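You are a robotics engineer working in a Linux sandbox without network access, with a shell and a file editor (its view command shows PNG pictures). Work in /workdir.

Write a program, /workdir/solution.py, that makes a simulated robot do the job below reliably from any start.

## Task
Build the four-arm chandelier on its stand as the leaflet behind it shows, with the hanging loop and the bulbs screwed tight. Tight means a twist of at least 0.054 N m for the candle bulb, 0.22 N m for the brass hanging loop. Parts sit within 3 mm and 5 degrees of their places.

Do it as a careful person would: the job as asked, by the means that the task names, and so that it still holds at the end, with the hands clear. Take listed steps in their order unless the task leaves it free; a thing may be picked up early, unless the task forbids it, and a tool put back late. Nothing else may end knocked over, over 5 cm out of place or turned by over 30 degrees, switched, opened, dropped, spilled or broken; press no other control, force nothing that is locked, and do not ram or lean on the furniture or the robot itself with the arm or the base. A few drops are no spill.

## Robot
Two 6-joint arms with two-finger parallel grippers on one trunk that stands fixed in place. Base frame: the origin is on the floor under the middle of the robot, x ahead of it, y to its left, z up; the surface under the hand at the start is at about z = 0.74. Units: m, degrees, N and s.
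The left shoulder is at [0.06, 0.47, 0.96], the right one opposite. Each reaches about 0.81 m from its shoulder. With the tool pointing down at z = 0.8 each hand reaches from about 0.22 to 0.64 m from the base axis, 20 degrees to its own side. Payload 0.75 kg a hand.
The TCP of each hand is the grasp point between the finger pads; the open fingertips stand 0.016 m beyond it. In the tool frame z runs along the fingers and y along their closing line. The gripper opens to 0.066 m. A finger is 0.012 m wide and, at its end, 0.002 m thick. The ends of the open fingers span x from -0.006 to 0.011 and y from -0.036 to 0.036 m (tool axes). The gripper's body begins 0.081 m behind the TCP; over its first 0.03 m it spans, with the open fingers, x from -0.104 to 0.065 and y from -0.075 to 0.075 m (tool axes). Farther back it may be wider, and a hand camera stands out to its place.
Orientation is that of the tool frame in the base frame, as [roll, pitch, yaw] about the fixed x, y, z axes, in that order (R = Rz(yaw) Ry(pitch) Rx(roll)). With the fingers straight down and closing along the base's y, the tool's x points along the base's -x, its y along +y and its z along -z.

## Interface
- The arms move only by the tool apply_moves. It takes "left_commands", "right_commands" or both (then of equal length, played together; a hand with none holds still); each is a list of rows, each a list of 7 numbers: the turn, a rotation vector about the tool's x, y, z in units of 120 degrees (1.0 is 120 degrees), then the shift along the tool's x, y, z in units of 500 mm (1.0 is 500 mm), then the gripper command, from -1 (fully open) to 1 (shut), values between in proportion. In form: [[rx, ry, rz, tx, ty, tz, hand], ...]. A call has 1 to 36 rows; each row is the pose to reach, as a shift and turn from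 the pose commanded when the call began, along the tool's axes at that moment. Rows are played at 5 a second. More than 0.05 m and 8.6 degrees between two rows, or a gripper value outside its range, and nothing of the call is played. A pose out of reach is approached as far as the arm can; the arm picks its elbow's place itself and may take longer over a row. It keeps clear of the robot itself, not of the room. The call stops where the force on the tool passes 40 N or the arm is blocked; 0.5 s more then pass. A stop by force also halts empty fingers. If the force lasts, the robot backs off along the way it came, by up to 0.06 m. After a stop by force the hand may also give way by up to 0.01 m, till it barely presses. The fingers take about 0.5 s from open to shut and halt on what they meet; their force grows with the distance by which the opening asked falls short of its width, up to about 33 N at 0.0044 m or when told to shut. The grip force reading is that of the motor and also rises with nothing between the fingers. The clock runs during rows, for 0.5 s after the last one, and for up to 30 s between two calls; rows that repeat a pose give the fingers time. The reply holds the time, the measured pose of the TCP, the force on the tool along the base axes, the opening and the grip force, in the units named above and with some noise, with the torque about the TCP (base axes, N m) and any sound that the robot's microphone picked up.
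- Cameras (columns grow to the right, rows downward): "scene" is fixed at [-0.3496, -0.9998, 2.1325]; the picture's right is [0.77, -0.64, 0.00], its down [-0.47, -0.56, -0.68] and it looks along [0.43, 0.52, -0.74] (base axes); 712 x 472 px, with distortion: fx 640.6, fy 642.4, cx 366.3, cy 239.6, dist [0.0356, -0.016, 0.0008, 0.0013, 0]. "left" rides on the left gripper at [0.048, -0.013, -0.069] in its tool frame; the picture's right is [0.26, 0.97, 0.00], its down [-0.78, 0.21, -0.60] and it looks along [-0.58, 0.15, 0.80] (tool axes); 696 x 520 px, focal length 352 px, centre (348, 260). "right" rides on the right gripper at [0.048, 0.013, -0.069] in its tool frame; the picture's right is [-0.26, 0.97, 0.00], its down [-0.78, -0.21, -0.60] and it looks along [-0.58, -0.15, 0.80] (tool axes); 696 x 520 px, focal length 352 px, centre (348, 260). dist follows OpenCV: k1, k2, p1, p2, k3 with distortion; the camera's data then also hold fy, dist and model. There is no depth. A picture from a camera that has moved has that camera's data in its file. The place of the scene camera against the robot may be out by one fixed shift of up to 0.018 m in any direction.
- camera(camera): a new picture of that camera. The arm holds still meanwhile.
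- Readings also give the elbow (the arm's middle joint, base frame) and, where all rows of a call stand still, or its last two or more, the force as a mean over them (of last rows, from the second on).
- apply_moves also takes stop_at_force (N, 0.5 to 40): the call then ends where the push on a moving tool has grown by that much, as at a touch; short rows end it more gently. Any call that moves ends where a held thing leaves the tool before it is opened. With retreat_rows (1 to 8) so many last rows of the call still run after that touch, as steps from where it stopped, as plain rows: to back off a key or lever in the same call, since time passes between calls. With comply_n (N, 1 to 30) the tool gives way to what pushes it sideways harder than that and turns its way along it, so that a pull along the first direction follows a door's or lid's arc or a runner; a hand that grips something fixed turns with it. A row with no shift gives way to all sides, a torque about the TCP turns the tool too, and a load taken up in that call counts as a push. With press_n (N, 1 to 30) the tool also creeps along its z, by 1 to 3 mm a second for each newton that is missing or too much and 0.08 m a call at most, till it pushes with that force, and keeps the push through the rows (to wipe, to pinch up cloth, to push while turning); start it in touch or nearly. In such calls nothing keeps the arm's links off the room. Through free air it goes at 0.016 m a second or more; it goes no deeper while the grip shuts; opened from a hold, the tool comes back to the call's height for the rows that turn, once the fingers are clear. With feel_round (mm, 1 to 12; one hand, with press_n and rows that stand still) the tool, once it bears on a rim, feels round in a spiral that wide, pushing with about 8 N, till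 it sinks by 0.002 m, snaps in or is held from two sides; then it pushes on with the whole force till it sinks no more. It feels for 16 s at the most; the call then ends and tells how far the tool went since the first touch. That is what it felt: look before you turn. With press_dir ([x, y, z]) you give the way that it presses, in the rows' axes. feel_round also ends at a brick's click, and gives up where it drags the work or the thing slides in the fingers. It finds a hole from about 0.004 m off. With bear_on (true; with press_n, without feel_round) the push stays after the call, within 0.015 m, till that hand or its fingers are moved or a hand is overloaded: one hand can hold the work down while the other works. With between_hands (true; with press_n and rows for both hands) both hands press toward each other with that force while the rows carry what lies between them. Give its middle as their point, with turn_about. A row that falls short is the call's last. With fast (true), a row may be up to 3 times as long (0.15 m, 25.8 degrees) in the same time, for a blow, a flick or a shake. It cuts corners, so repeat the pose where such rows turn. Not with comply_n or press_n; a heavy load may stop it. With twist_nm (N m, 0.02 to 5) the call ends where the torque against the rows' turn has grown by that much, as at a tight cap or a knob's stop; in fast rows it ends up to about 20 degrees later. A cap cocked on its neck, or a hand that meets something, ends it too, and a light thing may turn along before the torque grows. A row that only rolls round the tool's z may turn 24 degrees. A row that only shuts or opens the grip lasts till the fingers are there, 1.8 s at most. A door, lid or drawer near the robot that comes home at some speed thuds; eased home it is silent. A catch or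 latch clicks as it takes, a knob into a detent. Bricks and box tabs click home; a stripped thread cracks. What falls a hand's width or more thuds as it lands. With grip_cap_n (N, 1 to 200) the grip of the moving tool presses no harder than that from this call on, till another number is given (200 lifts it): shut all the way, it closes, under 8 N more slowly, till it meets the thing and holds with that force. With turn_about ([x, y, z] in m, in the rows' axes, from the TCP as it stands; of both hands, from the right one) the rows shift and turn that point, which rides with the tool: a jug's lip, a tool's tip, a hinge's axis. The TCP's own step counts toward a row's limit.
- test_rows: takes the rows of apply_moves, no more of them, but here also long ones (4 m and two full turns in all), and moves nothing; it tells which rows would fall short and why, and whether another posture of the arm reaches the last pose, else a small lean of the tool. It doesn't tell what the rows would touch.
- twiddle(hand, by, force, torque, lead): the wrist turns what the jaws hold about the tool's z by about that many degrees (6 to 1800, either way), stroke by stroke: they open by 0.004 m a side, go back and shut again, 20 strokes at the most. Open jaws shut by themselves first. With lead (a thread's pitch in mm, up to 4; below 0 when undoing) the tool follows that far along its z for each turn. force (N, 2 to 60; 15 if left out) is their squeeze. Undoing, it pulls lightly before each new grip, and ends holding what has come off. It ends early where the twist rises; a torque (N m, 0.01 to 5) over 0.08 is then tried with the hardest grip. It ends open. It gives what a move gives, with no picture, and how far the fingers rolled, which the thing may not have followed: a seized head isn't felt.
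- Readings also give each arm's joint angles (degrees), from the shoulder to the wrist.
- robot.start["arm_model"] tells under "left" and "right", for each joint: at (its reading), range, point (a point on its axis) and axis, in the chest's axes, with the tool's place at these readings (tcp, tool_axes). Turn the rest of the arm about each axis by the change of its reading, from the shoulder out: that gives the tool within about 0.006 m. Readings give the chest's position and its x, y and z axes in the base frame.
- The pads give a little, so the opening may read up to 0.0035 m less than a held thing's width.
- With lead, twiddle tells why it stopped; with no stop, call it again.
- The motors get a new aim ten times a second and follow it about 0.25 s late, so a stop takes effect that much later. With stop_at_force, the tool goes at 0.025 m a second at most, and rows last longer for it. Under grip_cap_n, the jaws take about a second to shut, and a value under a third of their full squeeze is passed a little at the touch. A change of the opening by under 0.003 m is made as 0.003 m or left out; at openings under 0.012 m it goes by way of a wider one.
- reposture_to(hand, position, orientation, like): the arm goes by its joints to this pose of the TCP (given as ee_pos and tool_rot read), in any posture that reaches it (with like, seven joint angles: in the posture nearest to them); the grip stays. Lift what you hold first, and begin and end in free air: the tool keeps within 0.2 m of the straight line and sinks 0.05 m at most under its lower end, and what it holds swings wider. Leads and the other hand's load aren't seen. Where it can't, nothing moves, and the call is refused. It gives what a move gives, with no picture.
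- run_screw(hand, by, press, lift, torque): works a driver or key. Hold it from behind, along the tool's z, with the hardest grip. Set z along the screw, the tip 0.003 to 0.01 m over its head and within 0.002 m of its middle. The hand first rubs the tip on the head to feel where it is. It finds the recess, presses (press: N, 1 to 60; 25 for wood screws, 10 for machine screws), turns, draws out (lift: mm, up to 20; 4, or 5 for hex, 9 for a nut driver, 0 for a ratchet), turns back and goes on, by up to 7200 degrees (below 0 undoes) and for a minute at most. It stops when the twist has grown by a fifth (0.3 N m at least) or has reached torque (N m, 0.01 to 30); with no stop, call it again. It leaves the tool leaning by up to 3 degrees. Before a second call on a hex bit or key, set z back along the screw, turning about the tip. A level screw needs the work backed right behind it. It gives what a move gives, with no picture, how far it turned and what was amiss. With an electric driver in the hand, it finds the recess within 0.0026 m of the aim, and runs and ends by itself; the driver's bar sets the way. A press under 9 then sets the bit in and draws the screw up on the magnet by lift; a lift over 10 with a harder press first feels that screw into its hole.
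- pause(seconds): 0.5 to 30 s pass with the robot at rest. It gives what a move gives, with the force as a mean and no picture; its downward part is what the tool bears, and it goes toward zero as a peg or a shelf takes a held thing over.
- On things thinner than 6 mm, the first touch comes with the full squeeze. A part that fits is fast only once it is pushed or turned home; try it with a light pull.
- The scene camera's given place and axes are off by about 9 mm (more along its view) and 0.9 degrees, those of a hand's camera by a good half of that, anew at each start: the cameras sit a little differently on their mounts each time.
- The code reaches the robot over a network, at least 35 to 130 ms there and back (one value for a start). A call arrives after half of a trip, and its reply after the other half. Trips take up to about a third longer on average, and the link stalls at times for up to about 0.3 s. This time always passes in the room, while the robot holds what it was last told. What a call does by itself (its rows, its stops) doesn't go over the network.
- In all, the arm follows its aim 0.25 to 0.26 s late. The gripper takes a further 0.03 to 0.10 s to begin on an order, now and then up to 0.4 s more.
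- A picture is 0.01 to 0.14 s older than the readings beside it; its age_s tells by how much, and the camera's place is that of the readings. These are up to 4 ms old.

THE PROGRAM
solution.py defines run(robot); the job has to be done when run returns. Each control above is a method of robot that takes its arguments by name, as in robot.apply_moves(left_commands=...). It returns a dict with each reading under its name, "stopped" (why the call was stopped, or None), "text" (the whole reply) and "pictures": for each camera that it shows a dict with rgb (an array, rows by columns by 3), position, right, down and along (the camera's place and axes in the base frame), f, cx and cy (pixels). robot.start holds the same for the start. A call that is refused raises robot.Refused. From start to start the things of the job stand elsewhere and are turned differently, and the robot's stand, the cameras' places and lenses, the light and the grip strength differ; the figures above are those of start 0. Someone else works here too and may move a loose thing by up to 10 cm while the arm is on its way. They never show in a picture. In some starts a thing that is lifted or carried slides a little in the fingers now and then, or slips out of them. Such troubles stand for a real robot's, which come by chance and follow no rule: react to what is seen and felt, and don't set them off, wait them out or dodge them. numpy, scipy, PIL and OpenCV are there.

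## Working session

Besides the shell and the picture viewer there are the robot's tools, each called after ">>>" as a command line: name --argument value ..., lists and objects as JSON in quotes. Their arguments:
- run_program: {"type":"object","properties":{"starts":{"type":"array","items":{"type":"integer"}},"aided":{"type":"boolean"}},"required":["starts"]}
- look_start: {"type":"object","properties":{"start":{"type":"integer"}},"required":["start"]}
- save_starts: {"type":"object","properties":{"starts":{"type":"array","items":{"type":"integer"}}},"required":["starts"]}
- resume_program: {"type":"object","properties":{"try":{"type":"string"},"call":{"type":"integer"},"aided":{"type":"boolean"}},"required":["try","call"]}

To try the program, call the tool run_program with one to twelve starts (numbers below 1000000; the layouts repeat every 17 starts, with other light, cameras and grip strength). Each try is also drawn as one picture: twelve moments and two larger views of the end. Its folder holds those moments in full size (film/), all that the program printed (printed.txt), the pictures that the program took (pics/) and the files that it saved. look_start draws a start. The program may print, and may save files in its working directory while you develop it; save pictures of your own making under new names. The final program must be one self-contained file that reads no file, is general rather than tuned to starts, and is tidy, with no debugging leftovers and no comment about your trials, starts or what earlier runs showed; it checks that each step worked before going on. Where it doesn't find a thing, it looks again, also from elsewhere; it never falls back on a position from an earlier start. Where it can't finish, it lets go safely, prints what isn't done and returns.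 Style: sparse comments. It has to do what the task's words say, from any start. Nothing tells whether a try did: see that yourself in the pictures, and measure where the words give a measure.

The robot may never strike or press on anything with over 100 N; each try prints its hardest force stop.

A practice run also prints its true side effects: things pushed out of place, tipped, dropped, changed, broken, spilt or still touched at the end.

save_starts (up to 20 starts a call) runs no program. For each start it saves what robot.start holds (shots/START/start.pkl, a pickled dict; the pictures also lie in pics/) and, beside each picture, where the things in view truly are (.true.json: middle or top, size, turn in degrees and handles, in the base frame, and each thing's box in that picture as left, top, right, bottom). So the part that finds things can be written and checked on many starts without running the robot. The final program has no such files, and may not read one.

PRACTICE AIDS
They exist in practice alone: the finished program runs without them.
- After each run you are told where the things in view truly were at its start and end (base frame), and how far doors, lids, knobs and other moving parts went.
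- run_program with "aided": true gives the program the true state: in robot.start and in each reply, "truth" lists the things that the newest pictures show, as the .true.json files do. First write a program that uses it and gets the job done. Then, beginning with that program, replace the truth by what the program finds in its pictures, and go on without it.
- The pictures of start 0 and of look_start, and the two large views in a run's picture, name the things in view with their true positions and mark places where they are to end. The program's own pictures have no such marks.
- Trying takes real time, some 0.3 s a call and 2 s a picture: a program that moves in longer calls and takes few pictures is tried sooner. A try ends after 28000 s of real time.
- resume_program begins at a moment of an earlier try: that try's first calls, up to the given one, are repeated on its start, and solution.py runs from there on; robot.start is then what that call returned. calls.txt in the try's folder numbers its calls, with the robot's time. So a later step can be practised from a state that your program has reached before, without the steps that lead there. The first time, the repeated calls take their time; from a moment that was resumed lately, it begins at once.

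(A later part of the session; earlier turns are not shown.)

```bash
cd /workdir; cat dev/s50_find.py dev/s60_hand.py
```

```text
# ---------------------------------------------------------------- finding things

WOOD, GREEN = np.array([0.13, 0.24]), np.array([-0.14, 0.04])


def tints(view):
    """Logarithms of red to green, green to blue, and of the brightness."""
    r, g, b = np.log(cv2.GaussianBlur(view.rgb, (0, 0), 1).astype(np.float32) + 8).transpose(2, 0, 1)
    return np.dstack([r - g, g - b, g])


def colour_cast(views):
    """The shift of tint that lays the commonest colours on those of the tray and the table."""
    pixels = np.vstack([tints(v)[::3, ::3].reshape(-1, 3) for v in views])
    counts = np.histogram2d(*pixels[pixels[:, 2] > 4.2, :2].T, 200, [(-0.5, 0.5)] * 2)[0]
    counts = ndimage.gaussian_filter(counts, 2)
    shifts = np.indices((49, 49)).reshape(2, -1).T - 24
    score = np.prod([counts[tuple((shifts + int(100) + (c * 200).astype(int)).T)] for c in (WOOD, GREEN)], axis=0)
    return shifts[score.argmax()] / 200


def near(tint, centre, widths):
    return np.exp(-0.5 * (((tint[..., :2] - centre) / widths) ** 2).sum(-1)).astype(np.float32)


def tray_hint(view, tray):
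    """Scores a guess by wood inside the tray's rim and the table's green outside."""
    tint = tints(view)[..., :2] - view.hand.cast
    wood = cv2.GaussianBlur(near(tint, WOOD, (0.04, 0.05)) - near(tint, GREEN, (0.05, 0.04)), (0, 0), 2)
    grid = np.mgrid[-0.19:0.2:0.02, -0.47:0.48:0.02, 0:1].reshape(3, -1).T
    depth = (tray.shape.high[:2] - np.abs(grid[:, :2])).min(1)
    X = apply(tray.pose(), grid[depth < 0.06])
    sign = np.sign(depth[depth < 0.06]).astype(np.float32)
    return lambda project: (lambda u: 2 * (view.sample(wood, u) * view.holds(u) * sign).mean(1))(project(X))


def ramp(x, low, high):
    return np.clip((x - low) / (high - low), 0, 1)


def paints(view):
    """For each paint, how much every second pixel looks like it."""
    tint = tints(view)[::2, ::2] - [*view.hand.cast, 0]
    red, yellow, light = tint.transpose(2, 0, 1)
    wood = near(tint, WOOD, (0.03, 0.04)) > 0.5
    light = light - (np.median(light[wood]) if wood.sum() > 500 else 5.1)
    white = ramp(-np.abs(red - 0.01), -0.08, -0.05) * ramp(-np.abs(yellow - 0.06), -0.18, -0.13) * ramp(light, -0.6, -0.3)
    glare = np.maximum(ramp(light, 0.25, 0.4), view.rgb[::2, ::2, 1] > 250)
    brass = np.maximum(ramp(yellow - 0.5 * red, 0.24, 0.36) * ramp(red, -0.1, -0.02), 0.8 * glare)
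    black = ramp(-light, 0.6, 0.9)
    paper = cv2.morphologyEx(1.0 * (np.abs(red) < 0.07) * (light > 0.12), cv2.MORPH_CLOSE, np.ones((9, 9)))
    ivory = ramp(-np.abs(red - 0.015), -0.1, -0.07) * ramp(-np.abs(yellow - 0.1), -0.22, -0.17)
    return {"white": white, "ivory": ivory, "paper": paper, "brass": brass, "arm": np.maximum(brass, black),
            "body": np.max([brass, black, ramp(red - 0.3 * yellow, 0.1, 0.15)], axis=0),
            "teal": ramp(-red, 0.25, 0.4) * ramp(-yellow, -0.2, -0.1),
            "amber": ramp(red, 0.2, 0.32) * ramp(yellow, 0.5, 0.8)}


def sphere(count):
    z = np.linspace(-1, 1, count + 2)[1:-1]
    angle = np.arange(count) * np.pi * (3 - 5 ** 0.5)
    return np.c_[np.cos(angle) * np.sqrt(1 - z * z), np.sin(angle) * np.sqrt(1 - z * z), z]


SIGHTS = sphere(160)


@lru_cache(None)
def stencil(kind, sight):
    """Edge points, their normals and points within the outline, as seen from one side."""
    shape, way = SHAPES[kind], SIGHTS[sight]
    eye, across = shape.middle + 0.3 * way, np.linalg.svd(way[None])[2][1:].T
    X, N = shape.contour(eye)
    keep = spaced(X @ across + 0.3, N @ across, shape.reach / 25)
    keep = keep[~hidden(X[keep], eye, [shape.distance])]
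    edges = farthest(np.c_[X[keep], N[keep] * 2 * MM], 80)
    skin = shape.skin[np.argsort(-shape.skin @ way)]
    skin = skin[spaced(skin @ across + 0.3, np.ones((len(skin), 2)), shape.reach / 20)]
    margin = cKDTree(X[keep] @ across).query(skin @ across)[0]
    return edges[:, :3], edges[:, 3:], farthest(skin[margin >= np.median(margin)], 24)


@lru_cache(None)
def rests(kind):
    """The ways in which a part can lie on level ground, standing first."""
    shape, rng, found = SHAPES[kind], np.random.default_rng(0), [ry(1.0 if kind == "arm" else 0)]
    arms = shape.hull - shape.skin.mean(0)
    for R in LYING[kind]:
        for size in np.geomspace(6, 0.3, 12):
            tries = Rotation.from_rotvec(rng.normal(size=(40, 3)) * [1, 1, 0] * size * DEG).as_matrix() @ R
            R = max([R, *tries], key=lambda R: (arms @ R[2]).min())
        found.append(R)
    return found


class Finder:
    """Looks for parts in a set of views whose cameras are known."""
    STEP = 5 * MM

    def __init__(self, world, views):
        self.world, self.views = world, views
        self.cameras = [world.tray.pose() @ v.over_tray for v in views]
        self.paints = [{name: (255 * p).astype(np.uint8) for name, p in paints(v).items()} for v in views]
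        self.free = [self.beside_fingers(v, c) for v, c in zip(views, self.cameras)]
        if world.leaflet is None:
            world.leaflet = self.leaflet()
        for k, free in enumerate(self.free):
            free[self.sheet(k, world.leaflet) > 0] = 0
        for thing in world.things(world.tray):
            self.cover(thing)

    @staticmethod
    def beside_fingers(view, camera):
        pixels = np.mgrid[:view.size[1]:4, :view.size[0]:4][::-1].transpose(1, 2, 0)
        rays = np.insert((pixels - view.centre) / view.f, 2, 1, axis=2)
        fingers = view.fingers()
        free = np.min([fingers(apply(camera, rays * depth)) for depth in np.arange(0.012, 0.11, 0.004)], axis=0) > MM
        return free.repeat(2, 0).repeat(2, 1).astype(np.uint8)

    def sheet(self, k, T):
        corners = LEAFLET.middle + LEAFLET.half * [[-1, -1, -1], [-1, 1, -1], [-1, 1, 1], [-1, -1, 1]]
        u, depth = self.views[k].project(self.cameras[k], apply(T, corners))
        mask = np.zeros_like(self.free[k])
        return cv2.fillPoly(mask, [(u * 8).astype(np.int32)], 255, cv2.LINE_AA, 4) if depth.min() > 0.02 else mask

    def leaflet(self):
        papers = [(p["paper"] / np.float32(128) - 1) * free for p, free in zip(self.paints, self.free)]

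        def standing(p):
            return self.world.tray.pose() @ pose((p[0], p[1], TABLE - TRAY), rz(p[2] * 100) @ ry(p[3] * 100))

        def cost(p):
            return -sum((self.sheet(k, standing(p)) * paper).sum() for k, paper in enumerate(papers))

        best = min(([0.23, y, 0, 0.25] for y in np.arange(-0.2, 0.2, 0.05)), key=cost)
        for _ in range(2):
            simplex = np.vstack([best, best + 0.03 * np.eye(4)])
            best = minimize(cost, best, method="Nelder-Mead", options={"initial_simplex": simplex, "maxfev": 150}).x
        return standing(best)

    def cover(self, thing):
        for view, camera, free in zip(self.views, self.cameras, self.free):
            u, depth = view.project(camera, apply(thing.pose(), thing.shape.skin))
            u, depth = u[view.holds(u, 0)], depth[view.holds(u, 0)]
            if len(u):
                mask = np.zeros_like(free)
                mask[tuple((u[:, ::-1] / 2).astype(int).T)] = 1
                size = int(min(2 * MM * view.f / np.median(depth), 15))
                free[cv2.morphologyEx(mask, cv2.MORPH_CLOSE, np.ones((size | 1,) * 2, np.uint8)) > 0] = 0

    def read(self, k, image, u):
        at = (np.clip(u, 0, self.views[k].size - 2) / 2 + 0.25).astype(int)
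        return image[at[..., 1], at[..., 0]] * self.views[k].holds(u)

    def painted(self, kind, X, size=3):
        """How well all views agree that the part's paint is at these points."""
        seen, total = 0, 0.2
        for k, view in enumerate(self.views):
            u = view.project(self.cameras[k], X)[0]
            free = self.read(k, self.free[k], u)
            paint = cv2.blur(cv2.dilate(self.paints[k][PAINT[kind]] * self.free[k], np.ones((size, size))), (size, size))
            seen, total = seen + free * self.read(k, paint, u) / 255, total + free
        return seen / total

    def likeness(self, kind, poses, blur=None):
        """Scores poses by paint, and by edges within blur of the outline's if that is given."""
        middles = poses[:, :3, :3] @ SHAPES[kind].middle + poses[:, :3, 3]
        sums = np.zeros((4, len(poses)))
        for k, (view, camera) in enumerate(zip(self.views, self.cameras)):
            u, depth = view.project(camera, middles)
            shown = np.flatnonzero(view.holds(u, -20) & (depth > 0.03))
            if not len(shown):
                continue
            T, weight = poses[shown], np.minimum(0.35 / depth[shown], 1.5) ** 2
            sights = (np.einsum("ni,nij->nj", camera[:3, 3] - middles[shown], T[:, :3, :3]) @ SIGHTS.T).argmax(1)
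            used, index = np.unique(sights, return_inverse=True)
            edges, normals, faces = (np.array(a) for a in zip(*[stencil(kind, s) for s in used]))
            turns = T[:, :3, :3].transpose(0, 2, 1)
            u = view.project(camera, faces[index] @ turns + T[:, None, :3, 3])[0]
            free = self.read(k, self.free[k], u)
            sums[:2, shown] += weight * np.mean([free * self.read(k, self.paints[k][PAINT[kind]], u) / 255, free], axis=2)
            if blur:
                u, depth = view.project(camera, edges[index] @ turns + T[:, None, :3, 3])
                gaps = view.gaps(u, normals[index] @ (turns @ camera[:3, :2]))
                free = self.read(k, self.free[k], u)
                close = np.exp(-0.5 * gaps ** 2 / (0.9 ** 2 + (blur * view.f / np.maximum(depth, 0.03)) ** 2))
                sums[2:, shown] += weight * np.mean([free * close, free], axis=2)
        paint, edges = sums[0::2] / (sums[1::2] + 0.15)
        return edges * ramp(paint, -0.2, 0.8) if blur else paint

    def grounded(self, kind, turns, points):
        """Poses with the part's core over these points and its lowest point on the tray or the table."""
        poses = np.tile(np.eye(4), (len(points), 1, 1))
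        poses[:, :3, :3], poses[:, :3, 3] = turns, points - turns @ (np.array(CORE[kind]) * MM)
        for T in np.array_split(poses, len(poses) // 2000 + 1):
            X = SHAPES[kind].hull @ T[:, :3, :3].transpose(0, 2, 1) + T[:, None, :3, 3]
            T[:, 2, 3] += (self.world.ground(X) - X[..., 2]).max(1)
        return poses

    def guesses(self, kind, rest, grid):
        core = rest[2] @ (np.array(CORE[kind]) * MM) - (SHAPES[kind].hull @ rest[2]).min()
        grid = grid + UP * (self.world.ground(grid) + core - grid[:, 2])[:, None]
        paint = self.painted(kind, grid)
        grid = grid[np.argsort(-paint)[:min((paint > 0.45).sum(), 1200)]]
        period = SYMMETRY.get(kind, 0) if abs(rest[2, 2]) > 0.99 else 180 if kind == "sleeve" else 360
        yaws = np.arange(0, max(period, 1), 7.5 if kind in ("arm", "body") else 15)
        inside, outward = self.world.tray_edge(grid)
        brink = np.abs(inside) < SHAPES[kind].reach
        poses = [np.zeros((0, 4, 4))]
        for tilt in (0,) if kind == "body" else (0, 11, 22, 33):
            chosen = brink | (tilt == 0)
            if chosen.any():
                tilts = Rotation.from_rotvec(np.cross(UP, outward[chosen]) * tilt * DEG).as_matrix()
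                for yaw in yaws:
                    T = self.grounded(kind, tilts @ rz(yaw) @ rest, grid[chosen])
                    poses.append(T[self.likeness(kind, T) > 0.5])
        return np.vstack(poses)

    def refined(self, kind, T):
        rng, middle = np.random.default_rng(0), SHAPES[kind].middle
        for size in (1, 0.6, 0.35):
            twists = rng.normal(size=(120, 6)) * spread((3, 3, 1), (3, 3, 6)) * size
            twists[0] = 0
            poses = np.tile(T, (120, 1, 1))
            poses[:, :3, :3] = Rotation.from_rotvec(twists[:, 3:]).as_matrix() @ T[:3, :3]
            poses[:, :3, 3] = apply(T, middle) + twists[:, :3] - poses[:, :3, :3] @ middle
            scores = self.likeness(kind, poses, 1.5 * MM * size)
            T = poses[scores.argmax()]
        return T

    def polished(self, kind, start):
        """The pose fitted to the edges in all views, and how well it fits."""
        T, prior = start, np.diag(spread(3, 4) ** -2)
        for widths in ((2.5, 2, 1.5), (1.5, 1.3)):
            outlines = [(Outline(v, SHAPES[kind], T, self.world.things(), c), c) for v, c in zip(self.views, self.cameras)]
            outlines = [(o, c) for o, c in outlines if len(o) >= 10]
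            for width in widths:
                H, b = prior, -prior @ twist_between(start, T)
                for outline, camera in outlines:
                    rows, offsets, weights = outline.measure(camera, T, width)
                    rows = rows @ about(T[:3, 3])
                    H, b = H + rows.T @ (rows * weights[:, None]), b + rows.T @ (weights * offsets)
                T = nudged(T, np.linalg.solve(H, b))
        support = sum(len(o) * o.support(c, T) for o, c in outlines) / (sum(len(o) for o, _ in outlines) + 10)
        if kind in ("pan", "plate"):
            bore = self.painted(kind, apply(T, Lathe.ring(12) * 7.6 * MM + UP * (11 if kind == "plate" else 1.5) * MM), 1)
            support += (bore.mean() - 0.6) * (0.25 if kind == "plate" else -0.25)
        return support * ramp(self.likeness(kind, T[None])[0], -0.2, 0.75), T

    def candidates(self, kind, attitudes, grid, count):
        found = []
        for rest in rests(kind)[attitudes]:
            poses = self.guesses(kind, rest, grid)
            scores = np.concatenate([self.likeness(kind, T, 2.2 * MM) for T in np.array_split(poses, len(poses) // 2000 + 1)])
            middles = poses[:, :3, :3] @ SHAPES[kind].middle + poses[:, :3, 3]
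            for _ in range(count):
                if scores.max(initial=0) > 0.3:
                    best = scores.argmax()
                    score, T = self.polished(kind, self.refined(kind, poses[best]))
                    found.append((score - 0.04 * (rest is not rests(kind)[0]), T, kind))
                    scores[norm(middles - middles[best]) < min(0.8 * SHAPES[kind].reach, 0.025)] = 0
        return found

    def vacant(self, kind, T):
        X = apply(T, SHAPES[kind].skin[::3])
        return all(np.mean(placed(t.shape, t.pose())(X) < 1.5 * MM) < 0.2 for t in self.world.things(self.world.tray))

    def stand(self, thing, T):
        """Takes a found pose over; what is nearly upright on the ground stands on it."""
        ground = self.world.ground(T[:3, 3])
        if lean(T) < 5 and abs(T[2, 3] - ground) < 3 * MM and thing.kind != "arm":
            loose = 0.1 if thing.kind == "body" else 1
            thing.put(pose((*T[:2, 3], ground), rz(heading(T[:, 0]))), spread((1.5, 1.5, 0.6 * loose), (loose, loose, 2)))
        else:
            X = apply(T, thing.shape.hull)
            sunk = (self.world.ground(X) - X[:, 2]).max()
            thing.put(shifted(T, UP * sunk * (abs(sunk) < 4 * MM)), spread((1.5, 1.5, 1), 2))

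    def find(self, things, grid):
        """Gives the best fitting poses over the grid to those of the things that have none."""
        for group in (("body",), ("baluster", "bead"), ("plate", "pan"), ("arm",), ("bulb", "sleeve"), ("loop",)):
            pool = []
            for attitudes, enough in ((slice(1), 0.62), (slice(1, None), 0.45), (slice(None), 0.42)):
                missing = [t for t in things if t.kind in group and not t.known]
                for kind, count in Counter(t.kind for t in missing).items():
                    pool += self.candidates(kind, attitudes, grid, count + 3)
                if DEBUG and missing: print('  ',group,enough,[(k[:3],round(float(s),2),round(lean(T)),*(T[:2,3]*1000).astype(int).tolist()) for s,T,k in sorted(pool,key=lambda e:-e[0]) if s>.3])
                for score, T, kind in sorted(pool, key=lambda entry: -entry[0]):
                    thing = next((t for t in missing if t.kind == kind and not t.known), None)
                    if thing and score > enough and self.vacant(kind, T):
                        self.stand(thing, T)
                        thing.score=score
                        self.cover(thing)


# ---------------------------------------------------------------- moving a hand

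class Trouble(Exception):
    """A step did not go as it should."""


def floats(values):
    return np.asarray(values, float).tolist()


def gripper_balls():
    """Balls (x, y, z, radius) round the shut gripper, and the side to which each goes as it opens."""
    balls = []
    for back, count in ((1, 4), (4.5, 4), (9, 4), (15, 3), (23, 3), (34, 3), (48, 3), (65, 3), (84, 3)):
        half, margin = min(1.3 + 0.41 * back, 24) / 2, 0.4 + 0.04 * back
        front = min(8.3 + 0.21 * back + 0.5 * max(back - 35, 0), 30)
        for x, side in product(np.linspace(half - min(1.5 + 0.33 * back, 26), front - half, count), (1, -1)):
            balls.append((x, side * (half + margin - 0.4), 16 - back, half + margin, side))
    balls += [(x, y, -98, 20, 0) for x in (-10, 10) for y in range(-63, 64, 21)]
    balls += [(55, y, -80, 30, 0) for y in (-15, 15)] + [(x, 0, -130, 34, 0) for x in (-80, -40)]
    balls += [(0, 0, z, 46, 0) for z in (-135, -168, -200)]
    balls = np.array(balls)
    return balls[:, :3] * MM, balls[:, 3] * MM, balls[:, 4]


BALLS, RADII, SIDES = gripper_balls()


def opened(width):
    return BALLS + np.multiply.outer(width, np.outer(SIDES, [0, 0.5, 0]))


def gripper_distance(X, width):
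    bulk = (norm(X - centre) - radius for centre, radius in zip(BALLS[SIDES == 0], RADII[SIDES == 0]))
    return reduce(np.minimum, bulk, np.maximum(finger_distance(X, width), -0.1 - X[..., 2]))


class Hand(Limb):
    """Friction holds a joint until its command leads by lead[0] (going down in angle) or lead[1] (going up)."""
    GIVE = np.array([0.05, 0.08, 0.15, 0.2, 0.2, 0.2])
    LEARN = np.array([0.5, 0.8, 0.5, 0.3, 0.4, 0.3])

    def __init__(self, robot, belief, side):
        super().__init__(belief, side)
        self.robot, self.asked, self.cast = robot, OPEN, np.zeros(2)
        self.load, self.load_width, self.partner = None, 0.0, None
        self.lead = np.array([[-0.13, -2.25, -0.75, -0.05, -0.15, -0.1], [0.13, -0.15, -0.1, 0.05, 0.15, 0.1]])
        self.take(robot.start)
        self.command, self.exact = forward(side, self.q + self.lead.mean(0)), False

    def take(self, reply):
        R = Rotation.from_euler("xyz", reply[self.side + "_tool_rot"], degrees=True).as_matrix()
        self.q = inverse(self.side, pose(reply[self.side + "_ee_pos"], R))
        self.width, self.text = reply[self.side + "_width"], reply["text"]
        self.twist = -np.dot(reply[self.side + "_wrist_torque"], R[:, 2])
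        return reply

    def anchor(self):
        """Makes the commanded pose known again; for free air."""
        q = self.q + self.lead.mean(0)
        T = forward(self.side, q)
        angles = Rotation.from_matrix(T[:3, :3]).as_euler("xyz", degrees=True)
        try:
            self.take(self.robot.reposture_to(hand=self.side, position=floats(T[:3, 3]), orientation=floats(angles),
                                              like=floats(np.insert(q, 2, 0))))
        except self.robot.Refused:
            return
        self.command, self.exact = T, True

    def play(self, poses, **options):
        """Commands a series of poses; False if the robot stopped before their end."""
        steps = []
        for last, T in zip([self.command] + poses, poses):
            span = twist_between(last, T)
            rolls = np.allclose(last[:3, 2:], T[:3, 2:])
            count = int(max(norm(span[:3]) / 0.048, norm(span[3:]) / DEG / (23.5 if rolls else 8.3))) + 1
            steps += [nudged(last, span * (k + 1) / count) for k in range(count)]
        while steps:
            rows = [floats([*turn_vector(T[:3, :3]) / DEG / 120, *T[:3, 3] / 0.5, 1 - 2 * self.asked / OPEN])
                    for T in inv(self.command) @ steps[:36]]
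            reply = self.take(self.robot.apply_moves(**{self.side + "_commands": rows}, **options))
            self.command, steps = steps[:36][-1], steps[36:]
            if reply["stopped"] or "as far as the arm can" in reply["text"]:
                offset = 0 if "now the measured one" in reply["text"] else self.lead.mean(0)
                self.command, self.exact = forward(self.side, self.q + offset), False
                return False
        return True

    def follow(self, path, learn=True, **options):
        """Runs through joint angles so that the joints, not their commands, arrive."""
        way, commands = np.zeros(6), []
        for previous, q in zip([self.q, *path], path):
            way = np.clip(way + (q - previous) / self.GIVE, -1, 1)
            commands.append(q + self.lead.mean(0) + way * (self.lead[1] - self.lead[0]) / 2)
        done = self.play([forward(self.side, q) for q in commands + commands[-1:]], **options)
        if done and learn:
            miss = np.clip(path[-1] - self.q, -0.4, 0.4)
            self.lead += miss * np.array([1 - way, 1 + way]).clip(0.5, 2) / 2 * self.LEARN
        return done

    def slide(self, T, step=0.008, **options):
        start = self.pose()
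        span = twist_between(start, T)
        count = int(max(norm(span[:3]) / step, norm(span[3:]) / DEG / 4)) + 1
        return self.follow([self.joints_for(nudged(start, span * (k + 1) / count)) for k in range(count)], **options)

    def settle(self, T, tolerance, step=0.008):
        for _ in range(4):
            if not self.slide(T, step):
                raise Trouble("the hand was stopped")
            miss = twist_between(self.pose(), T)[:3]
            note("     settle", miss * 1000, "q", self.joints_for(T) - self.q + 0j)
            if norm(miss * [1, 1, 0.5]) < tolerance:
                break
        return norm(miss)

    def roll(self, angle, step=23.0, rest=0, **options):
        """Turns the last joint alone."""
        count, command = int(abs(angle) / step) + 1, self.command
        before = self.q[5]
        done = self.play([command @ pose(R=rz(angle * min((k + 1) / count, 1))) for k in range(count + rest)], **options)
        if not done and "now the measured one" not in self.text:
            self.command = command @ pose(R=rz(MIRROR[self.side] * (self.q[5] - before)))
        return done

    def jaws(self, width, **options):
        self.asked = float(np.clip(width, 0, OPEN))
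        self.play([self.command] * 2, **options)

    def look(self):
        return View(self, self.robot.camera(camera=self.side)["pictures"][self.side])

    def balls(self, q, width, load=None):
        """Centres and radii of balls round the gripper, the forearm and a load."""
        T, joint = self.pose(q), elbow(self.side, q)[..., None, :]
        X = apply(T, opened(width))
        forearm = joint + (X[..., -1:, :] - joint) * np.linspace(0.2, 0.8, 4)[:, None]
        studs = apply(T, apply(load.value, load.shape.studs) if load else np.zeros((0, 3)))
        return np.concatenate([X, forearm, studs], -2), np.r_[RADII, [0.046] * 4, [2 * MM] * studs.shape[-2]]
```

```bash
cd /workdir; cat dev/s70_plan.py; cat dev/devrun.py dev/mk.sh
```

```text
# ---------------------------------------------------------------- planning

SPARE, LIFT, HOVER = 10 * MM, 28 * MM, 20 * MM
SOCKET = np.array([91.1 * MM, 0, 0])
SCREWS = {"loop": 1.5 * MM, "bulb": 2.8 * MM}
# The point gripped, the turns about z and tilts of the tool, how far beyond the TCP the point lies, and the width.
SITES = {
    "body": [((0, 0, 104), (0,), range(-60, 61, 15), 8, 9.8)],
    "arm": [((91.1, 0, 62), (60, 90, 120, 240, 270, 300), range(-90, 91, 15), 4, 18.4),
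            ((7, 0, 38), (0, 180), range(-90, 91, 15), 7, 7.6), ((20, 0, 48), (0, 180), range(-90, 91, 15), 5, 7.6),
            ((0, 0, 12), (90, 270), (-105, -90, -75, 75, 90, 105), 11, 18)],
    "plate": [((0, 0, 6.4), (0,), range(-45, 46, 15), 11, 52.8), ((0, 0, 3), (0,), range(135, 226, 15), 11, 52.8)],
    "baluster": [((0, 0, 20), (0,), range(-165, 181, 15), 4, 45.8)],
    "bead": [((0, 0, 15), (0,), range(-90, 91, 15), 6, 33.7)],
    "loop": [((0, 0, 40), (0,), range(-60, 61, 15), 3, 7.2), ((0, 0, 32.3), (90,), range(-105, 106, 15), 11, 36.8),
             ((0, 0, 7), (0, 45, 90, 135), range(-90, 91, 15), 10, 26.2)],
    "pan": [((0, 0, 9), (0,), range(-60, 61, 15), 10, 54), ((0, 0, 8.5), (0,), range(135, 226, 15), 11, 54)],
    "sleeve": [((0, 0, 27), (0,), range(-90, 91, 15), 7, 27.1), ((0, 0, 19), (0,), (-75, -60, -45, 45, 60, 75), 10, 27.1),
               ((0, 0, 35), (0,), range(-75, 76, 15), 10, 27.1)],
    "bulb": [((0, 0, 53), (0,), range(-105, 106, 15), 3, 35.6)],
}


@lru_cache(None)
def grips(kind):
    """Poses of the tool in the part's frame, and the part's width at each."""
    holds, widths = [], []
    for point, yaws, tilts, depth, width in SITES[kind]:
        for yaw, tilt in product(yaws, tilts):
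            higher = 2.2 * abs(np.sin(2 * tilt * DEG)) * np.sign(90 - tilt) * (kind in ("plate", "pan"))
            aside = 0 if kind in SCREWS and tilt == 0 else 3.2
            holds.append(pose((point + UP * higher) * MM, rz(yaw) @ ry(tilt) @ DOWN) @ pose((-aside * MM, 0, -depth * MM)))
            widths.append(width * MM)
    return np.array(holds), np.array(widths)


@lru_cache(None)
def twins(kind):
    """The turns that leave a part as it was."""
    turns = pose(R=rz(np.arange(0, 360, {"arm": 360, "loop": 180}.get(kind, 15))))
    if kind in ("sleeve", "bead"):
        return np.vstack([turns, turns @ pose(UP * SHAPES[kind].high[2], DOWN)])
    return turns


def levelled(kind, T):
    """A round part's pose, turned about its axis till its y is level."""
    return T if kind in ("arm", "loop") else T @ pose(R=rz(heading(T[2, :2])))


def unease(kind, holds):
    """How ill holds suit the fitting of a part."""
    tilt = lean(holds @ pose(R=DOWN))
    if kind in ("sleeve", "bead"):
        tilt = np.minimum(tilt, 180 - tilt)
    tip = apply(holds, np.array([[0, 0, 6 * MM]]))[:, 0]
    if kind == "arm":
        across = np.abs(holds[:, 1, 1])
        return np.where((norm(tip[:, :2] - SOCKET[:2]) < 0.012) & (tilt < 50), (tilt / 30) ** 2 + 2 * across ** 2, np.inf)
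    if kind in SCREWS:
        flat = kind == "bulb" or (np.abs(holds[:, 1, 1]) > 0.9) & (tip[:, 2] > 0.025)
        return np.where((tilt < 20) & flat, (tilt / 10) ** 2, np.inf)
    return np.where(tilt < 95, (tilt / 45) ** 2, np.inf)


def backed(T, distance):
    return T @ pose((0, 0, -distance))


def spun(T, point, angle):
    """T turned about the upright through a point."""
    return pose(point) @ pose(R=rz(angle)) @ pose(-point) @ T


class Place:
    """Where a part comes to rest in the frame of a thing, and how far above that its guide begins."""

    def __init__(self, parent, T, entry=0.0, final=False):
        self.parent, self.T, self.entry, self.final = parent, T, entry, final

    def pose(self):
        return self.parent.pose() @ self.T


class Room:
    """What a hand has to keep clear of. It may come close to the ground and to the snug things."""

    def __init__(self, world, hand, without=(), snug=None, ghosts=(), partner=False):
        self.hand, self.items, self.floor = hand, [], snug is not None
        for thing in world.things(hand.load, *without):
            self.add(thing.shape.solids, thing.pose(), self.floor and (thing in snug or thing is world.tray))
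        for kind, T in ghosts:
            self.add(SHAPES[kind].solids, T)
        if world.leaflet is not None:
            self.add([LEAFLET], world.leaflet)
        if partner:
            other = hand.partner
            X, radii = other.balls(other.q, other.width)
            back, width, arm = inv(other.pose()), other.width, X[-4:]
            self.items.append((lambda Y: np.minimum(gripper_distance(apply(back, Y), width),
                                                    norm(Y[:, None] - arm).min(1) - 0.05) - 4 * MM,
                               X.min(0) - 0.05, X.max(0) + 0.05, False))

    def add(self, solids, T, snug=False):
        for solid in solids:
            if not getattr(solid, "flat", False):
                corners = apply(T, solid.corners)
                self.items.append((placed(solid, T), corners.min(0), corners.max(0), snug))

    def gap(self, X, radii):
        """For each set of balls, the least distance to anything, up to 25 mm."""
        shape, radii = X.shape[:-1], np.broadcast_to(radii, X.shape[:-1]).ravel()
        X = X.reshape(-1, 3)
        low, high = (np.ascontiguousarray(X.T) + sign * (radii + 0.025) for sign in (-1, 1))
        gaps = np.minimum(X[:, 2] - radii - TABLE, 0.025)
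        if self.floor:
            gaps[gaps > 0] = 0.025
        for distance, a, b, snug in self.items:
            k = np.flatnonzero((high[1] > a[1]) & (low[1] < b[1]) & (low[2] < b[2]) & (high[0] > a[0]) & (low[0] < b[0]))
            if len(k):
                d = distance(X[k]) - radii[k]
                gaps[k] = np.minimum(gaps[k], np.where(snug & (d > 0), 1, d))
        return gaps.reshape(shape).min(-1)

    def effort(self, stages, width, cost=0.0, collide=True):
        """Adds to cost how awkward and how tight it is to take the tool through the stages."""
        joints = [self.hand.joints_for(T) for T in stages]
        cost = cost + np.max([strain(q) for q in joints], axis=0)
        width, tight = np.broadcast_to(np.minimum(width, OPEN), cost.shape), np.zeros(cost.shape)
        for q in joints if collide else []:
            left = np.isfinite(cost + tight)
            for k in np.array_split(np.flatnonzero(left), left.sum() // 600 + 1):
                gap = self.gap(*self.hand.balls(q.reshape(-1, 6)[k], width.ravel()[k]))
                tight.flat[k] = np.maximum(tight.flat[k], np.where(gap > 0, 2 * (1 - ramp(gap, 0, 0.012)) ** 2, np.inf))
        return cost + tight

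    def takes(self, kind, holds, widths, T, collide=True):
        """Costs and poses of the tool for picking a part up, by hold and by twin."""
        G = T[..., None, None, :, :] @ twins(kind) @ holds[:, None]
        slope = lean(G @ pose(R=DOWN))
        cost = np.where(slope < 80, (slope / 60) ** 2, np.inf) + 3 * G[..., 2, 1] ** 2
        stages = [G, backed(G, 0.022), backed(G, 0.045), shifted(G, UP * LIFT)]
        return self.effort(stages, widths[:, None] + SPARE, cost, collide), G

    def puts(self, kind, holds, widths, places, collide=True):
        """Costs of putting a part down by hold and by way, and the ways as (place, twin, drop)."""
        turns = twins("pan" if kind == "loop" and lean(places[0].T) < 5 else kind)
        falls = kind not in ("arm", *SCREWS)
        ways = [(place, turn, drop) for place in places for turn in turns
                for drop in ((0, 0.012, 0.024) if falls and place.entry > 0.03 else (0,))]
        rests = {place: place.pose() for place in places}
        T = np.array([shifted(rests[place] @ turn, UP * drop) for place, turn, drop in ways])
        rise, drops = np.array([(place.entry + HOVER - drop, drop) for place, _, drop in ways]).T
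        P = T @ holds[:, None]
        stages = [P, backed(P, 0.025), shifted(P, UP * rise[:, None] / 2), shifted(P, UP * rise[:, None])]
        cost = 30 * drops + np.where(lean(P @ pose(R=DOWN)) < 95, 0, np.inf)
        if places[0].final:
            cost = cost + unease(kind, holds)[:, None]
            if kind in SCREWS:
                stages += [spun(P, T[:, :3, 3], -angle) for angle in range(30, 241, 30)]
        return self.effort(stages, widths[:, None] + SPARE, cost, collide), ways

    def route(self, goal):
        """Joint angles along a curve to the goal that keeps its distance from everything."""
        hand, rng, t = self.hand, np.random.default_rng(0), np.linspace(0, 1, 41)[:, None]
        start, width, best = hand.q, hand.width if hand.load else max(hand.width, hand.asked), (np.inf, None)
        straight = start + (goal - start) * t * t * (3 - 2 * t)
        low, high = np.minimum(JOINTS[0], start), np.maximum(JOINTS[1], start)
        for size in (0, 6, 12, 20, 30, 42, 20, 30):
            bends = rng.normal(size=(2, 14 if size else 1, 1, 6)) * [0.45, 0.45, 0.6, 0.4, 0.5, 0.4] + [0, -1, 0.5, 0, 0.4, 0]
            paths = np.clip(straight + size * 3 * t * (1 - t) * ((1 - t) * bends[0] + t * bends[1]), low, high)
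            X, radii = hand.balls(paths, width, hand.load)
            gaps = self.gap(X, radii)
            gone = np.cumsum(norm(np.diff(X, axis=1, prepend=X[:, :1]))[..., :8].mean(-1), axis=1)
            wanted = np.minimum(gaps[:, :1] - MM + 0.15 * gone, gaps[:, -1:] - MM + 0.15 * (gone[:, -1:] - gone))
            short = (np.minimum(wanted, 0.02) - gaps).max(1).clip(0)
            touches = gaps.min(1) < np.minimum(gaps[:, [0, -1]].min(1), 4 * MM) - MM
            cost = np.where(touches, np.inf, gone[:, -1] + 60 * short)
            best = min(best, (cost.min(), paths[cost.argmin()]), key=lambda entry: entry[0])
            if np.isfinite(cost.min()) and short[cost.argmin()] == 0:
                break
        if best[1] is None:
            raise Trouble("there is no free way")
        return paced(hand, best[1])


def paced(hand, path):
    """The path in rows that start and end gently."""
    T = hand.pose(path)
    turns = norm(turn_vector(T[1:, :3, :3] @ T[:-1, :3, :3].swapaxes(1, 2))) / DEG
    rows = np.max([norm(np.diff(T[:, :3, 3], axis=0)) / (0.03 if hand.load else 0.04), turns / 7.5,
                   np.abs(np.diff(path, axis=0)).max(1) / 8], axis=0)
    marks = np.r_[0, np.cumsum(rows + 1e-6)]
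    count = int(marks[-1]) + 3
    paces = np.minimum(np.minimum(np.arange(1, count + 1), np.arange(count, 0, -1)) / 2.5, 1)
    return np.transpose([np.interp(np.cumsum(paces) / paces.sum() * marks[-1], marks, q) for q in path.T])


def passes(kind, holds, widths, wanted):
    """Costs of taking a part out of the other hand by its hold, by grip and by twin, and the grips."""
    takers, spans = grips(kind)
    G = twins(kind) @ takers[:, None]
    costs = np.full((len(holds), *G.shape[:2]), np.inf)
    k = np.flatnonzero(np.isfinite(wanted))
    X = np.concatenate([apply(backed(G[k], back), opened(np.minimum(spans[k, None] + SPARE, OPEN))) for back in (0, 0.025)], -2)
    for cost, hold, width in zip(costs, holds, widths):
        gap = (gripper_distance(apply(inv(hold), X), width + SPARE) - np.tile(RADII, 2)).min(-1)
        cost[k] = wanted[k, None] + np.where(gap > 4 * MM, 3 * (1 - ramp(gap, 0, 0.03)) ** 2, np.inf)
    return costs, G
import pickle,time,os,sys,traceback
class Tap:
    """dev: records calls"""
    def __init__(s,robot): s.r=robot;s.start=robot.start;s.log=[];s.n=0;s.Refused=robot.Refused;s.t=robot.start.get('t',0);s.pic=0;s.truth=None
    def __getattr__(s,name):
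        if name.startswith('__'): raise AttributeError(name)
        f=getattr(s.r,name)
        def call(**kw):
            s.n+=1
            try: r=f(**kw)
            except s.Refused as e: note('REFUSED',name,str(e)[:300]);raise
            s.t=r.get('t',s.t)
            q={k:v for k,v in r.items() if k!='pictures'}
            q['pictures']={c:{k:v for k,v in p.items() if k!='rgb'} for c,p in r.get('pictures',{}).items()}
            if r.get('stopped') or 'as far as the arm' in r['text']: note('STOP',name,{k:v for k,v in kw.items() if 'commands' not in k},r.get('stopped'),'|',r['text'][:230].replace('\n',' '))
            if r.get('sound'): note('SOUND',r['sound'])
            s.log.append((s.n,name,kw,q));return r
        return call
    def save(s): pickle.dump(s.log,open('log.pkl','wb'))
def fm(w):
    if isinstance(w,np.ndarray): return str(w.real.round(2) if w.dtype==complex else (w/U6).round(1) if w.shape==(6,) else w.round(4))
    return f'{w:.4f}' if isinstance(w,float) else str(w)
TAP=None
def note(*w):
    print(f'[{TAP.t:4.0f} #{TAP.n}]',*map(fm,w),flush=True)
def show(t,T=None):
    sd=np.sqrt(np.diag(t.belief.cov)[t.ids])/U6
    return f"{t.kind} {(t.value[:3,3]*1000).round(1)} {(turn_vector(t.value[:3,:3])/DEG).round(1) if T is None else (twist_between(T,t.value)/U6).round(1)} sd {sd.round(1)}"
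class _P(pickle.Pickler):
    def persistent_id(s,o): return 'robot' if isinstance(o,Tap) else ('shape',next(k for k,v in SHAPES.items() if v is o)) if isinstance(o,Shape) and o is not FINGERTIP else None
class _U(pickle.Unpickler):
    def persistent_load(s,p): return s.robot if p=='robot' else SHAPES[p[1]]
    def find_class(s,m,n): return globals()[n] if n in globals() and not m.startswith(('numpy','scipy','builtins')) else super().find_class(m,n)
def checkpoint(robot,state,name):
    sys.modules.setdefault(World.__module__,type(sys)('m')).__dict__.update(globals())
    with open(f'cp_{robot.n}.pkl','wb') as f: _P(f).dump((robot.n,state))
    note('CHECKPOINT',name)
def restore(robot,path):
    with open(path,'rb') as f:
        u=_U(f);u.robot=robot;robot.n,state=u.load();return state
_look,_absorb=Hand.look,World.absorb
def look(self):
    v=_look(self);v.n=TAP.n;return v
Hand.look=look
def absorb(self,view,hint=None):
    if SNAP and not hasattr(view,'outlines'):
        sys.modules.setdefault(World.__module__,type(sys)('m')).__dict__.update(globals())
        with open(f'b_{view.n}.pkl','wb') as f: _P(f).dump((self,view.hand,view.q,view.width,cv2.imencode('.png',view.rgb)[1],view.f,view.centre))
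    sup=_absorb(self,view,hint)
    cv2.imwrite(f'v_{view.n}.jpg',drawn(view),[1,88])
    if VERBOSE: note('   look',view.n,view.hand.side,fmt(sup))
    return sup
World.absorb=absorb
SNAP=VERBOSE=True
RESUME=None
STOP_AFTER=None
class Enough(Exception): pass
class DevJob(Job):
    def mount(self,kind):
        if STOP_AFTER and STOP_AFTER(self,kind): raise Enough
        checkpoint(TAP,self,f'mount {kind} {self.count(kind)}');super().mount(kind)
    def bring_body(self):
        checkpoint(TAP,self,'body');super().bring_body()
    def make_room(self):
        checkpoint(TAP,self,'room');super().make_room();self.prepared=True
    def find(self,views,points):
        before=[p for p in self.world.parts if not p.known]
        super().find(views,points)
        for p in before: note('found' if p.known else 'MISSING',p.kind,*([p.pose()[:3,3],'lean',round(float(lean(p.pose())),1),'yaw',round(float(heading(p.pose()[:,0]))),'score',round(float(p.score),2)] if p.known else []))
def run(robot):
    global TAP
    TAP=Tap(robot);job=restore(TAP,RESUME) if RESUME else DevJob(TAP)
    try:
        try:
            if not getattr(job,'prepared',0): job.prepare()
            job.assemble()
        except (Trouble,robot.Refused) as trouble:
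            print(f"Giving up: {trouble}.")
        checkpoint(TAP,job,'end');job.finish()
    except Enough: pass
    except Exception: traceback.print_exc(file=sys.stdout)
    TAP.save();note('cpu',time.process_time())
#!/bin/bash
cd /workdir; cat dev/s[0-9][0-9]_*.py > solution.py
if [ -n "$1" ]; then cat dev/devtools.py dev/devrun.py $1 >> solution.py; fi
python -m py_compile solution.py
```

```bash
cd /workdir; cat dev/s80_job.py
```

```text
# ---------------------------------------------------------------- the job

# In the leaflet's order: where a part rests in the frame of the body or an arm, and the height of its guide's top.
SEATS = {"arm": ((29, 0, 64.4), 87.3), "plate": ((0, 0, 87.7), 193), "baluster": ((0, 0, 99.7), 193),
         "bead": ((0, 0, 151.7), 193), "loop": ((0, 0, 189.4), 193), "pan": ((91.1, 0, 38.4), 83.4),
         "sleeve": ((91.1, 0, 41.3), 83.4), "bulb": ((91.1, 0, 70.9), 83.4)}
THREAD = 7.8 * MM
# The rise of the twist that ends a stroke, and the reading at which a part is tight beyond the wrist's friction.
TWISTS = {"loop": (0.12, 0.42), "bulb": (0.06, 0.17)}
# Places of the tool with their yaw and tilt, from which the whole tray and the table round it are seen.
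SURVEY = {"left": [((0.42, 0.40, 1.04), -80, -5), ((0.30, 0.30, 1.05), 0, -5), ((0.46, 0.30, 1.04), 10, 0),
                   ((0.36, 0.12, 1.03), 60, -10), ((0.42, 0.10, 1.02), -20, 10), ((0.30, 0.05, 1.04), -10, -5)],
          "right": [((0.42, -0.50, 1.04), 80, -8), ((0.30, -0.42, 1.05), -5, -5), ((0.48, -0.40, 1.04), 0, 0),
                    ((0.40, -0.22, 1.03), -65, -10), ((0.45, -0.16, 1.02), 20, 12), ((0.30, -0.13, 1.05), 10, -5)]}


def note(*words):
    pass


def upright(side, points):
    """Poses of the tool that point straight down and face away from the shoulder."""
    return pose(points, rz(heading(points - SHOULDER[side])) @ DOWN)


def grid(low, high, step=5 * MM):
    return np.mgrid[low[0]:high[0]:step, low[1]:high[1]:step, 0:1].reshape(3, -1).T


class Eyes:
    """Moves the hands through free air and keeps the world up to date."""

    def __init__(self, robot):
        self.world = World()
        self.body, self.tray = self.world.body, self.world.tray
        self.left, self.right = self.hands = [Hand(robot, self.world.belief, side) for side in SHOULDER]
        self.left.partner, self.right.partner = self.right, self.left
        self.rng = np.random.default_rng(0)
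        self.home = {h: upright(h.side, np.array([0.25, -0.42 * MIRROR[h.side], 1.06])) for h in self.hands}

    def room(self, hand, **options):
        return Room(self.world, hand, **options)

    def travel(self, hand, T):
        if not hand.partner.load and T is not self.home[hand]:
            self.park(hand.partner)
        if not hand.exact:
            hand.anchor()
        done = hand.follow(self.room(hand, partner=True).route(hand.joints_for(T)))
        self.feel(hand)
        if not done:
            raise Trouble("the hand was stopped on its way")

    def park(self, hand):
        if norm(twist_between(hand.pose(), self.home[hand])[:3]) > 0.05:
            self.travel(hand, self.home[hand])

    def withdraw(self, hand):
        """Backs out of a tight place along the freest straight line."""
        T = hand.pose()
        inward = unit((SHOULDER[hand.side] - T[:3, 3]) * [1, 1, 0])
        ways = unit(np.array([-T[:3, 2], UP - T[:3, 2], UP, inward / 2 - T[:3, 2], inward + UP, inward, -T[:3, 0], T[:3, 0]]))
        steps = np.vstack([ways * length for length in (0.05, 0.03, 0.012)])
        q = hand.joints_for(shifted(T, steps[:, None] * np.linspace(0.1, 1, 8)[:, None]))
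        gaps = self.room(hand, partner=True).gap(*hand.balls(q, hand.width, hand.load))
        cost = ((1 - gaps / 0.008).clip(0) ** 2).max(1) - 15 * gaps[:, -1] + np.arange(len(steps)) * 0.04
        hand.slide(shifted(T, steps[(cost + np.minimum(strain(q).max(1) / 5, 9)).argmin()]), 0.015, learn=False)

    def feel(self, hand):
        if hand.load and hand.width < hand.load_width - 4 * MM:
            part, hand.load = hand.load, None
            part.lose()
            hand.jaws(min(hand.load_width + SPARE, OPEN))
            raise Trouble(f"the {part.kind} slipped out of the fingers")

    def look(self, hand):
        return self.world.absorb(hand.look())

    def viewpoints(self, point, distances=(0.25, 0.33)):
        """Hands and poses from which a point is seen, each from another side."""
        turns = (rz(np.arange(0, 360, 20))[:, None] @ ry(np.arange(-30, 16, 15)) @ DOWN).reshape(-1, 3, 3)
        options, costs, sights = [], [], []
        for hand, distance in product(self.hands, distances):
            if not hand.load:
                sight = turns @ unit(np.array([-0.42, -0.11 * MIRROR[hand.side], 0.9]))
                T = pose(point - sight * distance - turns @ hand.mount[:3, 3], turns)
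                room = self.room(hand, partner=bool(hand.partner.load))
                blocked = room.gap(point - sight[:, None] * np.linspace(0.06, distance, 20)[:, None], 0.0) < 0.01
                costs.append(room.effort([T], OPEN, blocked + 3 * distance + 2 * norm(T[:, :3, 3] - hand.pose()[:3, 3])))
                options += [(hand, t) for t in T]
                sights.append(sight)
        costs, sights = np.concatenate(costs), np.vstack(sights)
        costs += self.rng.random(len(costs)) * 0.3
        while np.isfinite(costs.min()):
            best = costs.argmin()
            yield options[best]
            costs += 3 * ramp(sights @ sights[best], 0.8, 1)

    def view_from(self, hand, T):
        hand.asked = OPEN
        self.travel(hand, T)
        return hand.look()

    def find(self, views, points):
        for view in views:
            self.world.absorb(view)
        Finder(self.world, views).find(self.world.parts, points)
        for view in views:
            self.world.absorb(view)

    def survey(self, jitter=0.0):
        views = {hand: [] for hand in self.hands}
        for hand in self.hands:
            for point, yaw, tilt in SURVEY[hand.side]:
                stray = self.rng.normal(size=3) * jitter
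                T = pose(point + stray * [0.03, 0.03, 0], rz(yaw + 25 * stray[2]) @ ry(-tilt) @ DOWN)
                if not hand.load and self.room(hand).effort([T[None]], OPEN)[0] < 4:
                    views[hand].append(self.view_from(hand, T))
        ordered = [view for pair in zip_longest(*views.values()) for view in pair if view]
        if not self.tray.known:
            self.tray.put(pose((0.48, -0.07, TRAY)), spread((50, 40, 0.01), (0.001, 0.001, 1.5)))
            for hand in self.hands:
                hand.cast = colour_cast(views[hand])
            for view in ordered:
                self.world.absorb(view, tray_hint(view, self.tray))
        self.find(ordered, apply(self.tray.pose(), grid((-0.21, -0.56), (0.29, 0.5))))

    def seek(self, kinds):
        """Looks for the parts of these kinds that are not known: round their last places, then everywhere."""
        def missing():
            return [part for part in self.world.parts if not part.known and part.kind in kinds]

        for part in missing():
            for reach in (0.12, 0.2):
                if not part.known and part.last is not None:
                    point = part.last * [1, 1, 0] + UP * (TRAY + 0.02)
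                    views = [self.view_from(*option) for option in islice(self.viewpoints(point), 3)]
                    self.find(views, point + grid((-reach, -reach), (reach, reach)))
            part.confirmed = part.known
        for _ in range(2):
            if missing():
                self.survey(1.0)


class Handling(Eyes):
    """Takes parts and puts them down, watching each step."""

    def grasp(self, hand, part, G, width):
        hold, giver = inv(part.pose()) @ G, part.parent if part.parent in self.hands else None
        hand.asked = min(width + SPARE, OPEN)
        self.travel(hand, backed(G, 0.045))
        part.loosen(spread(1, 1.5) if giver else spread((1.5, 1.5, 0), (0, 0, 2)))
        support = self.look(hand).get(part, 0)
        note("grasp", part.kind, "support", support, "moved", twist_between(G, part.pose() @ hold))
        if giver:
            self.feel(giver)
        elif support < (0.25 if part.confirmed else 0.42):
            part.lose()
            raise Trouble(f"the {part.kind} is not where it was")
        G = part.pose() @ hold
        if norm(twist_between(hand.pose(), backed(G, 0.045))[:3]) > 4 * MM:
            hand.settle(backed(G, 0.03), 2 * MM)
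        miss = hand.settle(G, 0.8 * MM, 0.012)
        if miss < 5 * MM:
            hand.jaws(0, grip_cap_n=15 if part.kind == "bulb" else 200)
        note("shut", miss, "width", hand.width, "for", width)
        if miss >= 5 * MM or not -4.5 * MM < hand.width - width < 2 * MM:
            hand.jaws(min(width + SPARE, OPEN))
            self.withdraw(hand)
            if not giver:
                part.lose()
            raise Trouble(f"the {part.kind} was not gripped well")
        lag = (inv(hand.pose()) @ G)[:3, 3] * [1, 0, 1]
        part.put(shifted(inv(hold), lag), spread(0.1, 0.1), hand)
        part.loosen(spread((1, 0.25, 1), (0.7, 1.5, 1.5)), np.zeros(3))
        hand.load, hand.load_width, part.confirmed = part, hand.width, False
        if giver:
            self.let_go(giver)
            self.park(giver)

    def pick(self, hand, part, G, width):
        from_ground = part.parent not in self.hands
        self.grasp(hand, part, G, width)
        if from_ground:
            hand.slide(shifted(hand.pose(), UP * LIFT), 0.007)
        self.watch(hand)

    def watch(self, hand):
        """Finds how the load lies in the fingers, also after it has slid."""
        self.feel(hand)
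        part = hand.load
        before = part.value
        part.loosen(spread((0.4, 0.05, 0.4), (0.2, 0.8, 0.6)), np.zeros(3))
        support = self.look(hand)
        if support.get(part, 0) < 0.4:
            note("watch: poor", support.get(part, 0))
            part.value = before
            part.loosen(spread((3, 0.3, 4), (1, 10, 5)), np.zeros(3))
            support = self.look(hand)
        note("watch", part.kind, support.get(part, 0), twist_between(before, part.value))
        return support

    def let_go(self, hand):
        hand.load, hand.asked = None, min(hand.load_width + SPARE + 2 * MM, OPEN)
        hand.follow([hand.q] * 3, learn=False)
        self.withdraw(hand)

    def put(self, hand, place, twin, drop):
        part = hand.load

        def tool(height, aside=(0, 0)):
            return place.pose() @ pose((*aside, height)) @ twin @ inv(part.value)

        def height():
            return (inv(place.pose()) @ part.pose() @ inv(twin))[2, 3]

        self.travel(hand, tool(place.entry + HOVER))
        support = self.watch(hand)
        if place.parent is not self.tray and support.get(self.body, 1) < 0.25:
            self.body.lose()
            raise Trouble("the body is not where it was")
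        probe = max(place.entry - 0.012, -0.005)
        for attempt in range(6 if place.entry else 0):
            hand.settle(tool(place.entry + 5 * MM), 1.5 * MM)
            self.watch(hand)
            aside = (rz(attempt * 100) @ [1.2 * MM * (attempt > 1), 0, 0])[:2]
            miss = hand.settle(tool(place.entry + 2.5 * MM, aside), 0.4 * MM)
            hand.slide(tool(probe, aside), 3.5 * MM, learn=False)
            self.feel(hand)
            note("probe", part.kind, attempt, "miss", miss, "depth", place.entry - height())
            if height() < place.entry - min(5 * MM, place.entry / 2):
                break
            hand.slide(shifted(hand.pose(), UP * 0.012), learn=False)
            part.loosen(spread((1, 0.3, 1.5), (0.7, 3, 2)), np.zeros(3))
            place.parent.loosen(spread(0.4, 0.2) * (place.parent is not self.tray))
        else:
            if place.entry:
                hand.slide(tool(place.entry + HOVER), learn=False)
                raise Trouble(f"the {part.kind} does not go on")
        if drop - 3 * MM < probe or not place.entry:
            hand.slide(tool(drop - 3 * MM), 7 * MM, learn=False)
            self.feel(hand)
        note("down", part.kind, "height", height(), "drop", drop)
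        rest = place.T @ twin
        if place.final and part.kind in SCREWS:
            self.screw(hand, place)
            rest = place.T @ pose(-UP * THREAD, rz(heading(place.pose()[:3, :3].T @ hand.pose()[:3, 0])))
        part.put(rest, spread((0.5, 0.5, 1 + drop / MM / 6), (1, 1, 2)) * (1 if place.entry else 2), place.parent)
        self.let_go(hand)
        return self.rests(hand, part, rest)

    def rests(self, hand, part, rest):
        """Whether a part that was let go is seen where it should be; if not, it counts as lost."""
        views = self.viewpoints(part.middle(), (0.16, 0.22))
        for attempt in range(3):
            if attempt:
                part.put(rest, spread((1.5, 1.5, 4), (4, 4, 3)), part.parent)
            support = self.world.absorb(self.view_from(*next(views))) if attempt else self.look(hand)
            miss = norm(apply(part.value, part.shape.middle) - apply(rest, part.shape.middle))
            note("rests", part.kind, attempt, support.get(part, 0), twist_between(rest, part.value))
            if support.get(part, 0) > 0.35 and miss < 3 * MM and lean(inv(rest) @ part.value) < 5:
                return True
        part.lose()
        return False

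    def screw(self, hand, place):
        """Turns the load tight: a first stroke about the thread's axis, then strokes of the wrist alone."""
        part = hand.load
        rise, tight = TWISTS[part.kind]
        grip = {"grip_cap_n": 15 if part.kind == "bulb" else 200}
        angles = np.arange(8, 310, 8)
        sinking = -UP * (2 * MM + angles[:, None] / 360 * SCREWS[part.kind])
        path = hand.joints_for(shifted(spun(hand.pose(), place.pose()[:3, 3], -angles), sinking))
        path = path[np.cumsum(np.isinf(strain(path))) == 0]
        hand.follow(path, learn=False)
        self.feel(hand)
        turned, wide = 8.0 * len(path), max(hand.load_width + 0.016, 0.05)
        hand.jaws(wide)
        level = grips(part.kind)[0][unease(part.kind, grips(part.kind)[0]).argmin()][2, 3] - THREAD / 2
        axis = pose(place.pose()[:3, 3], rz(heading(-hand.pose()[:, 0]))) @ pose(UP * level, DOWN)
        hand.settle(axis, 0.7 * MM)
        for stroke in range(18):
            roll = MIRROR[hand.side] * hand.q[5]
            back = 180 * ((roll + 165) // 180) if part.kind == "loop" else roll + 155
            hand.roll(-back)
            hand.jaws(0, **grip)
            if abs(hand.width - hand.load_width) > 4 * MM:
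                note("regrip width", hand.width)
                break
            start = hand.q[5]
            free = hand.roll(158 - roll + back, 20 if turned < THREAD / SCREWS[part.kind] * 360 - 600 else 10, twist_nm=rise)
            turned += abs(hand.q[5] - start)
            note("stroke", stroke, "turned", turned, "twist", hand.twist, "free", free, "z", hand.pose()[2, 3])
            readings = [hand.twist]
            while (not free or readings[-1] > 0.7 * tight) and abs(hand.q[5]) < 165 and len(readings) < 9:
                hand.roll(5 if part.kind == "loop" else 8, rest=3)
                readings.append(hand.twist)
                note("  step", hand.twist, "lag", inverse(hand.side, hand.command)[5] - hand.q[5], "q5", hand.q[5], hand.width, hand.pose()[:3, 3])
                if np.mean(readings[-2:]) > tight:
                    return
            hand.jaws(wide)
        part.attach(None)
        part.lose()
        self.let_go(hand)
        raise Trouble(f"the {part.kind} does not get tight")
```

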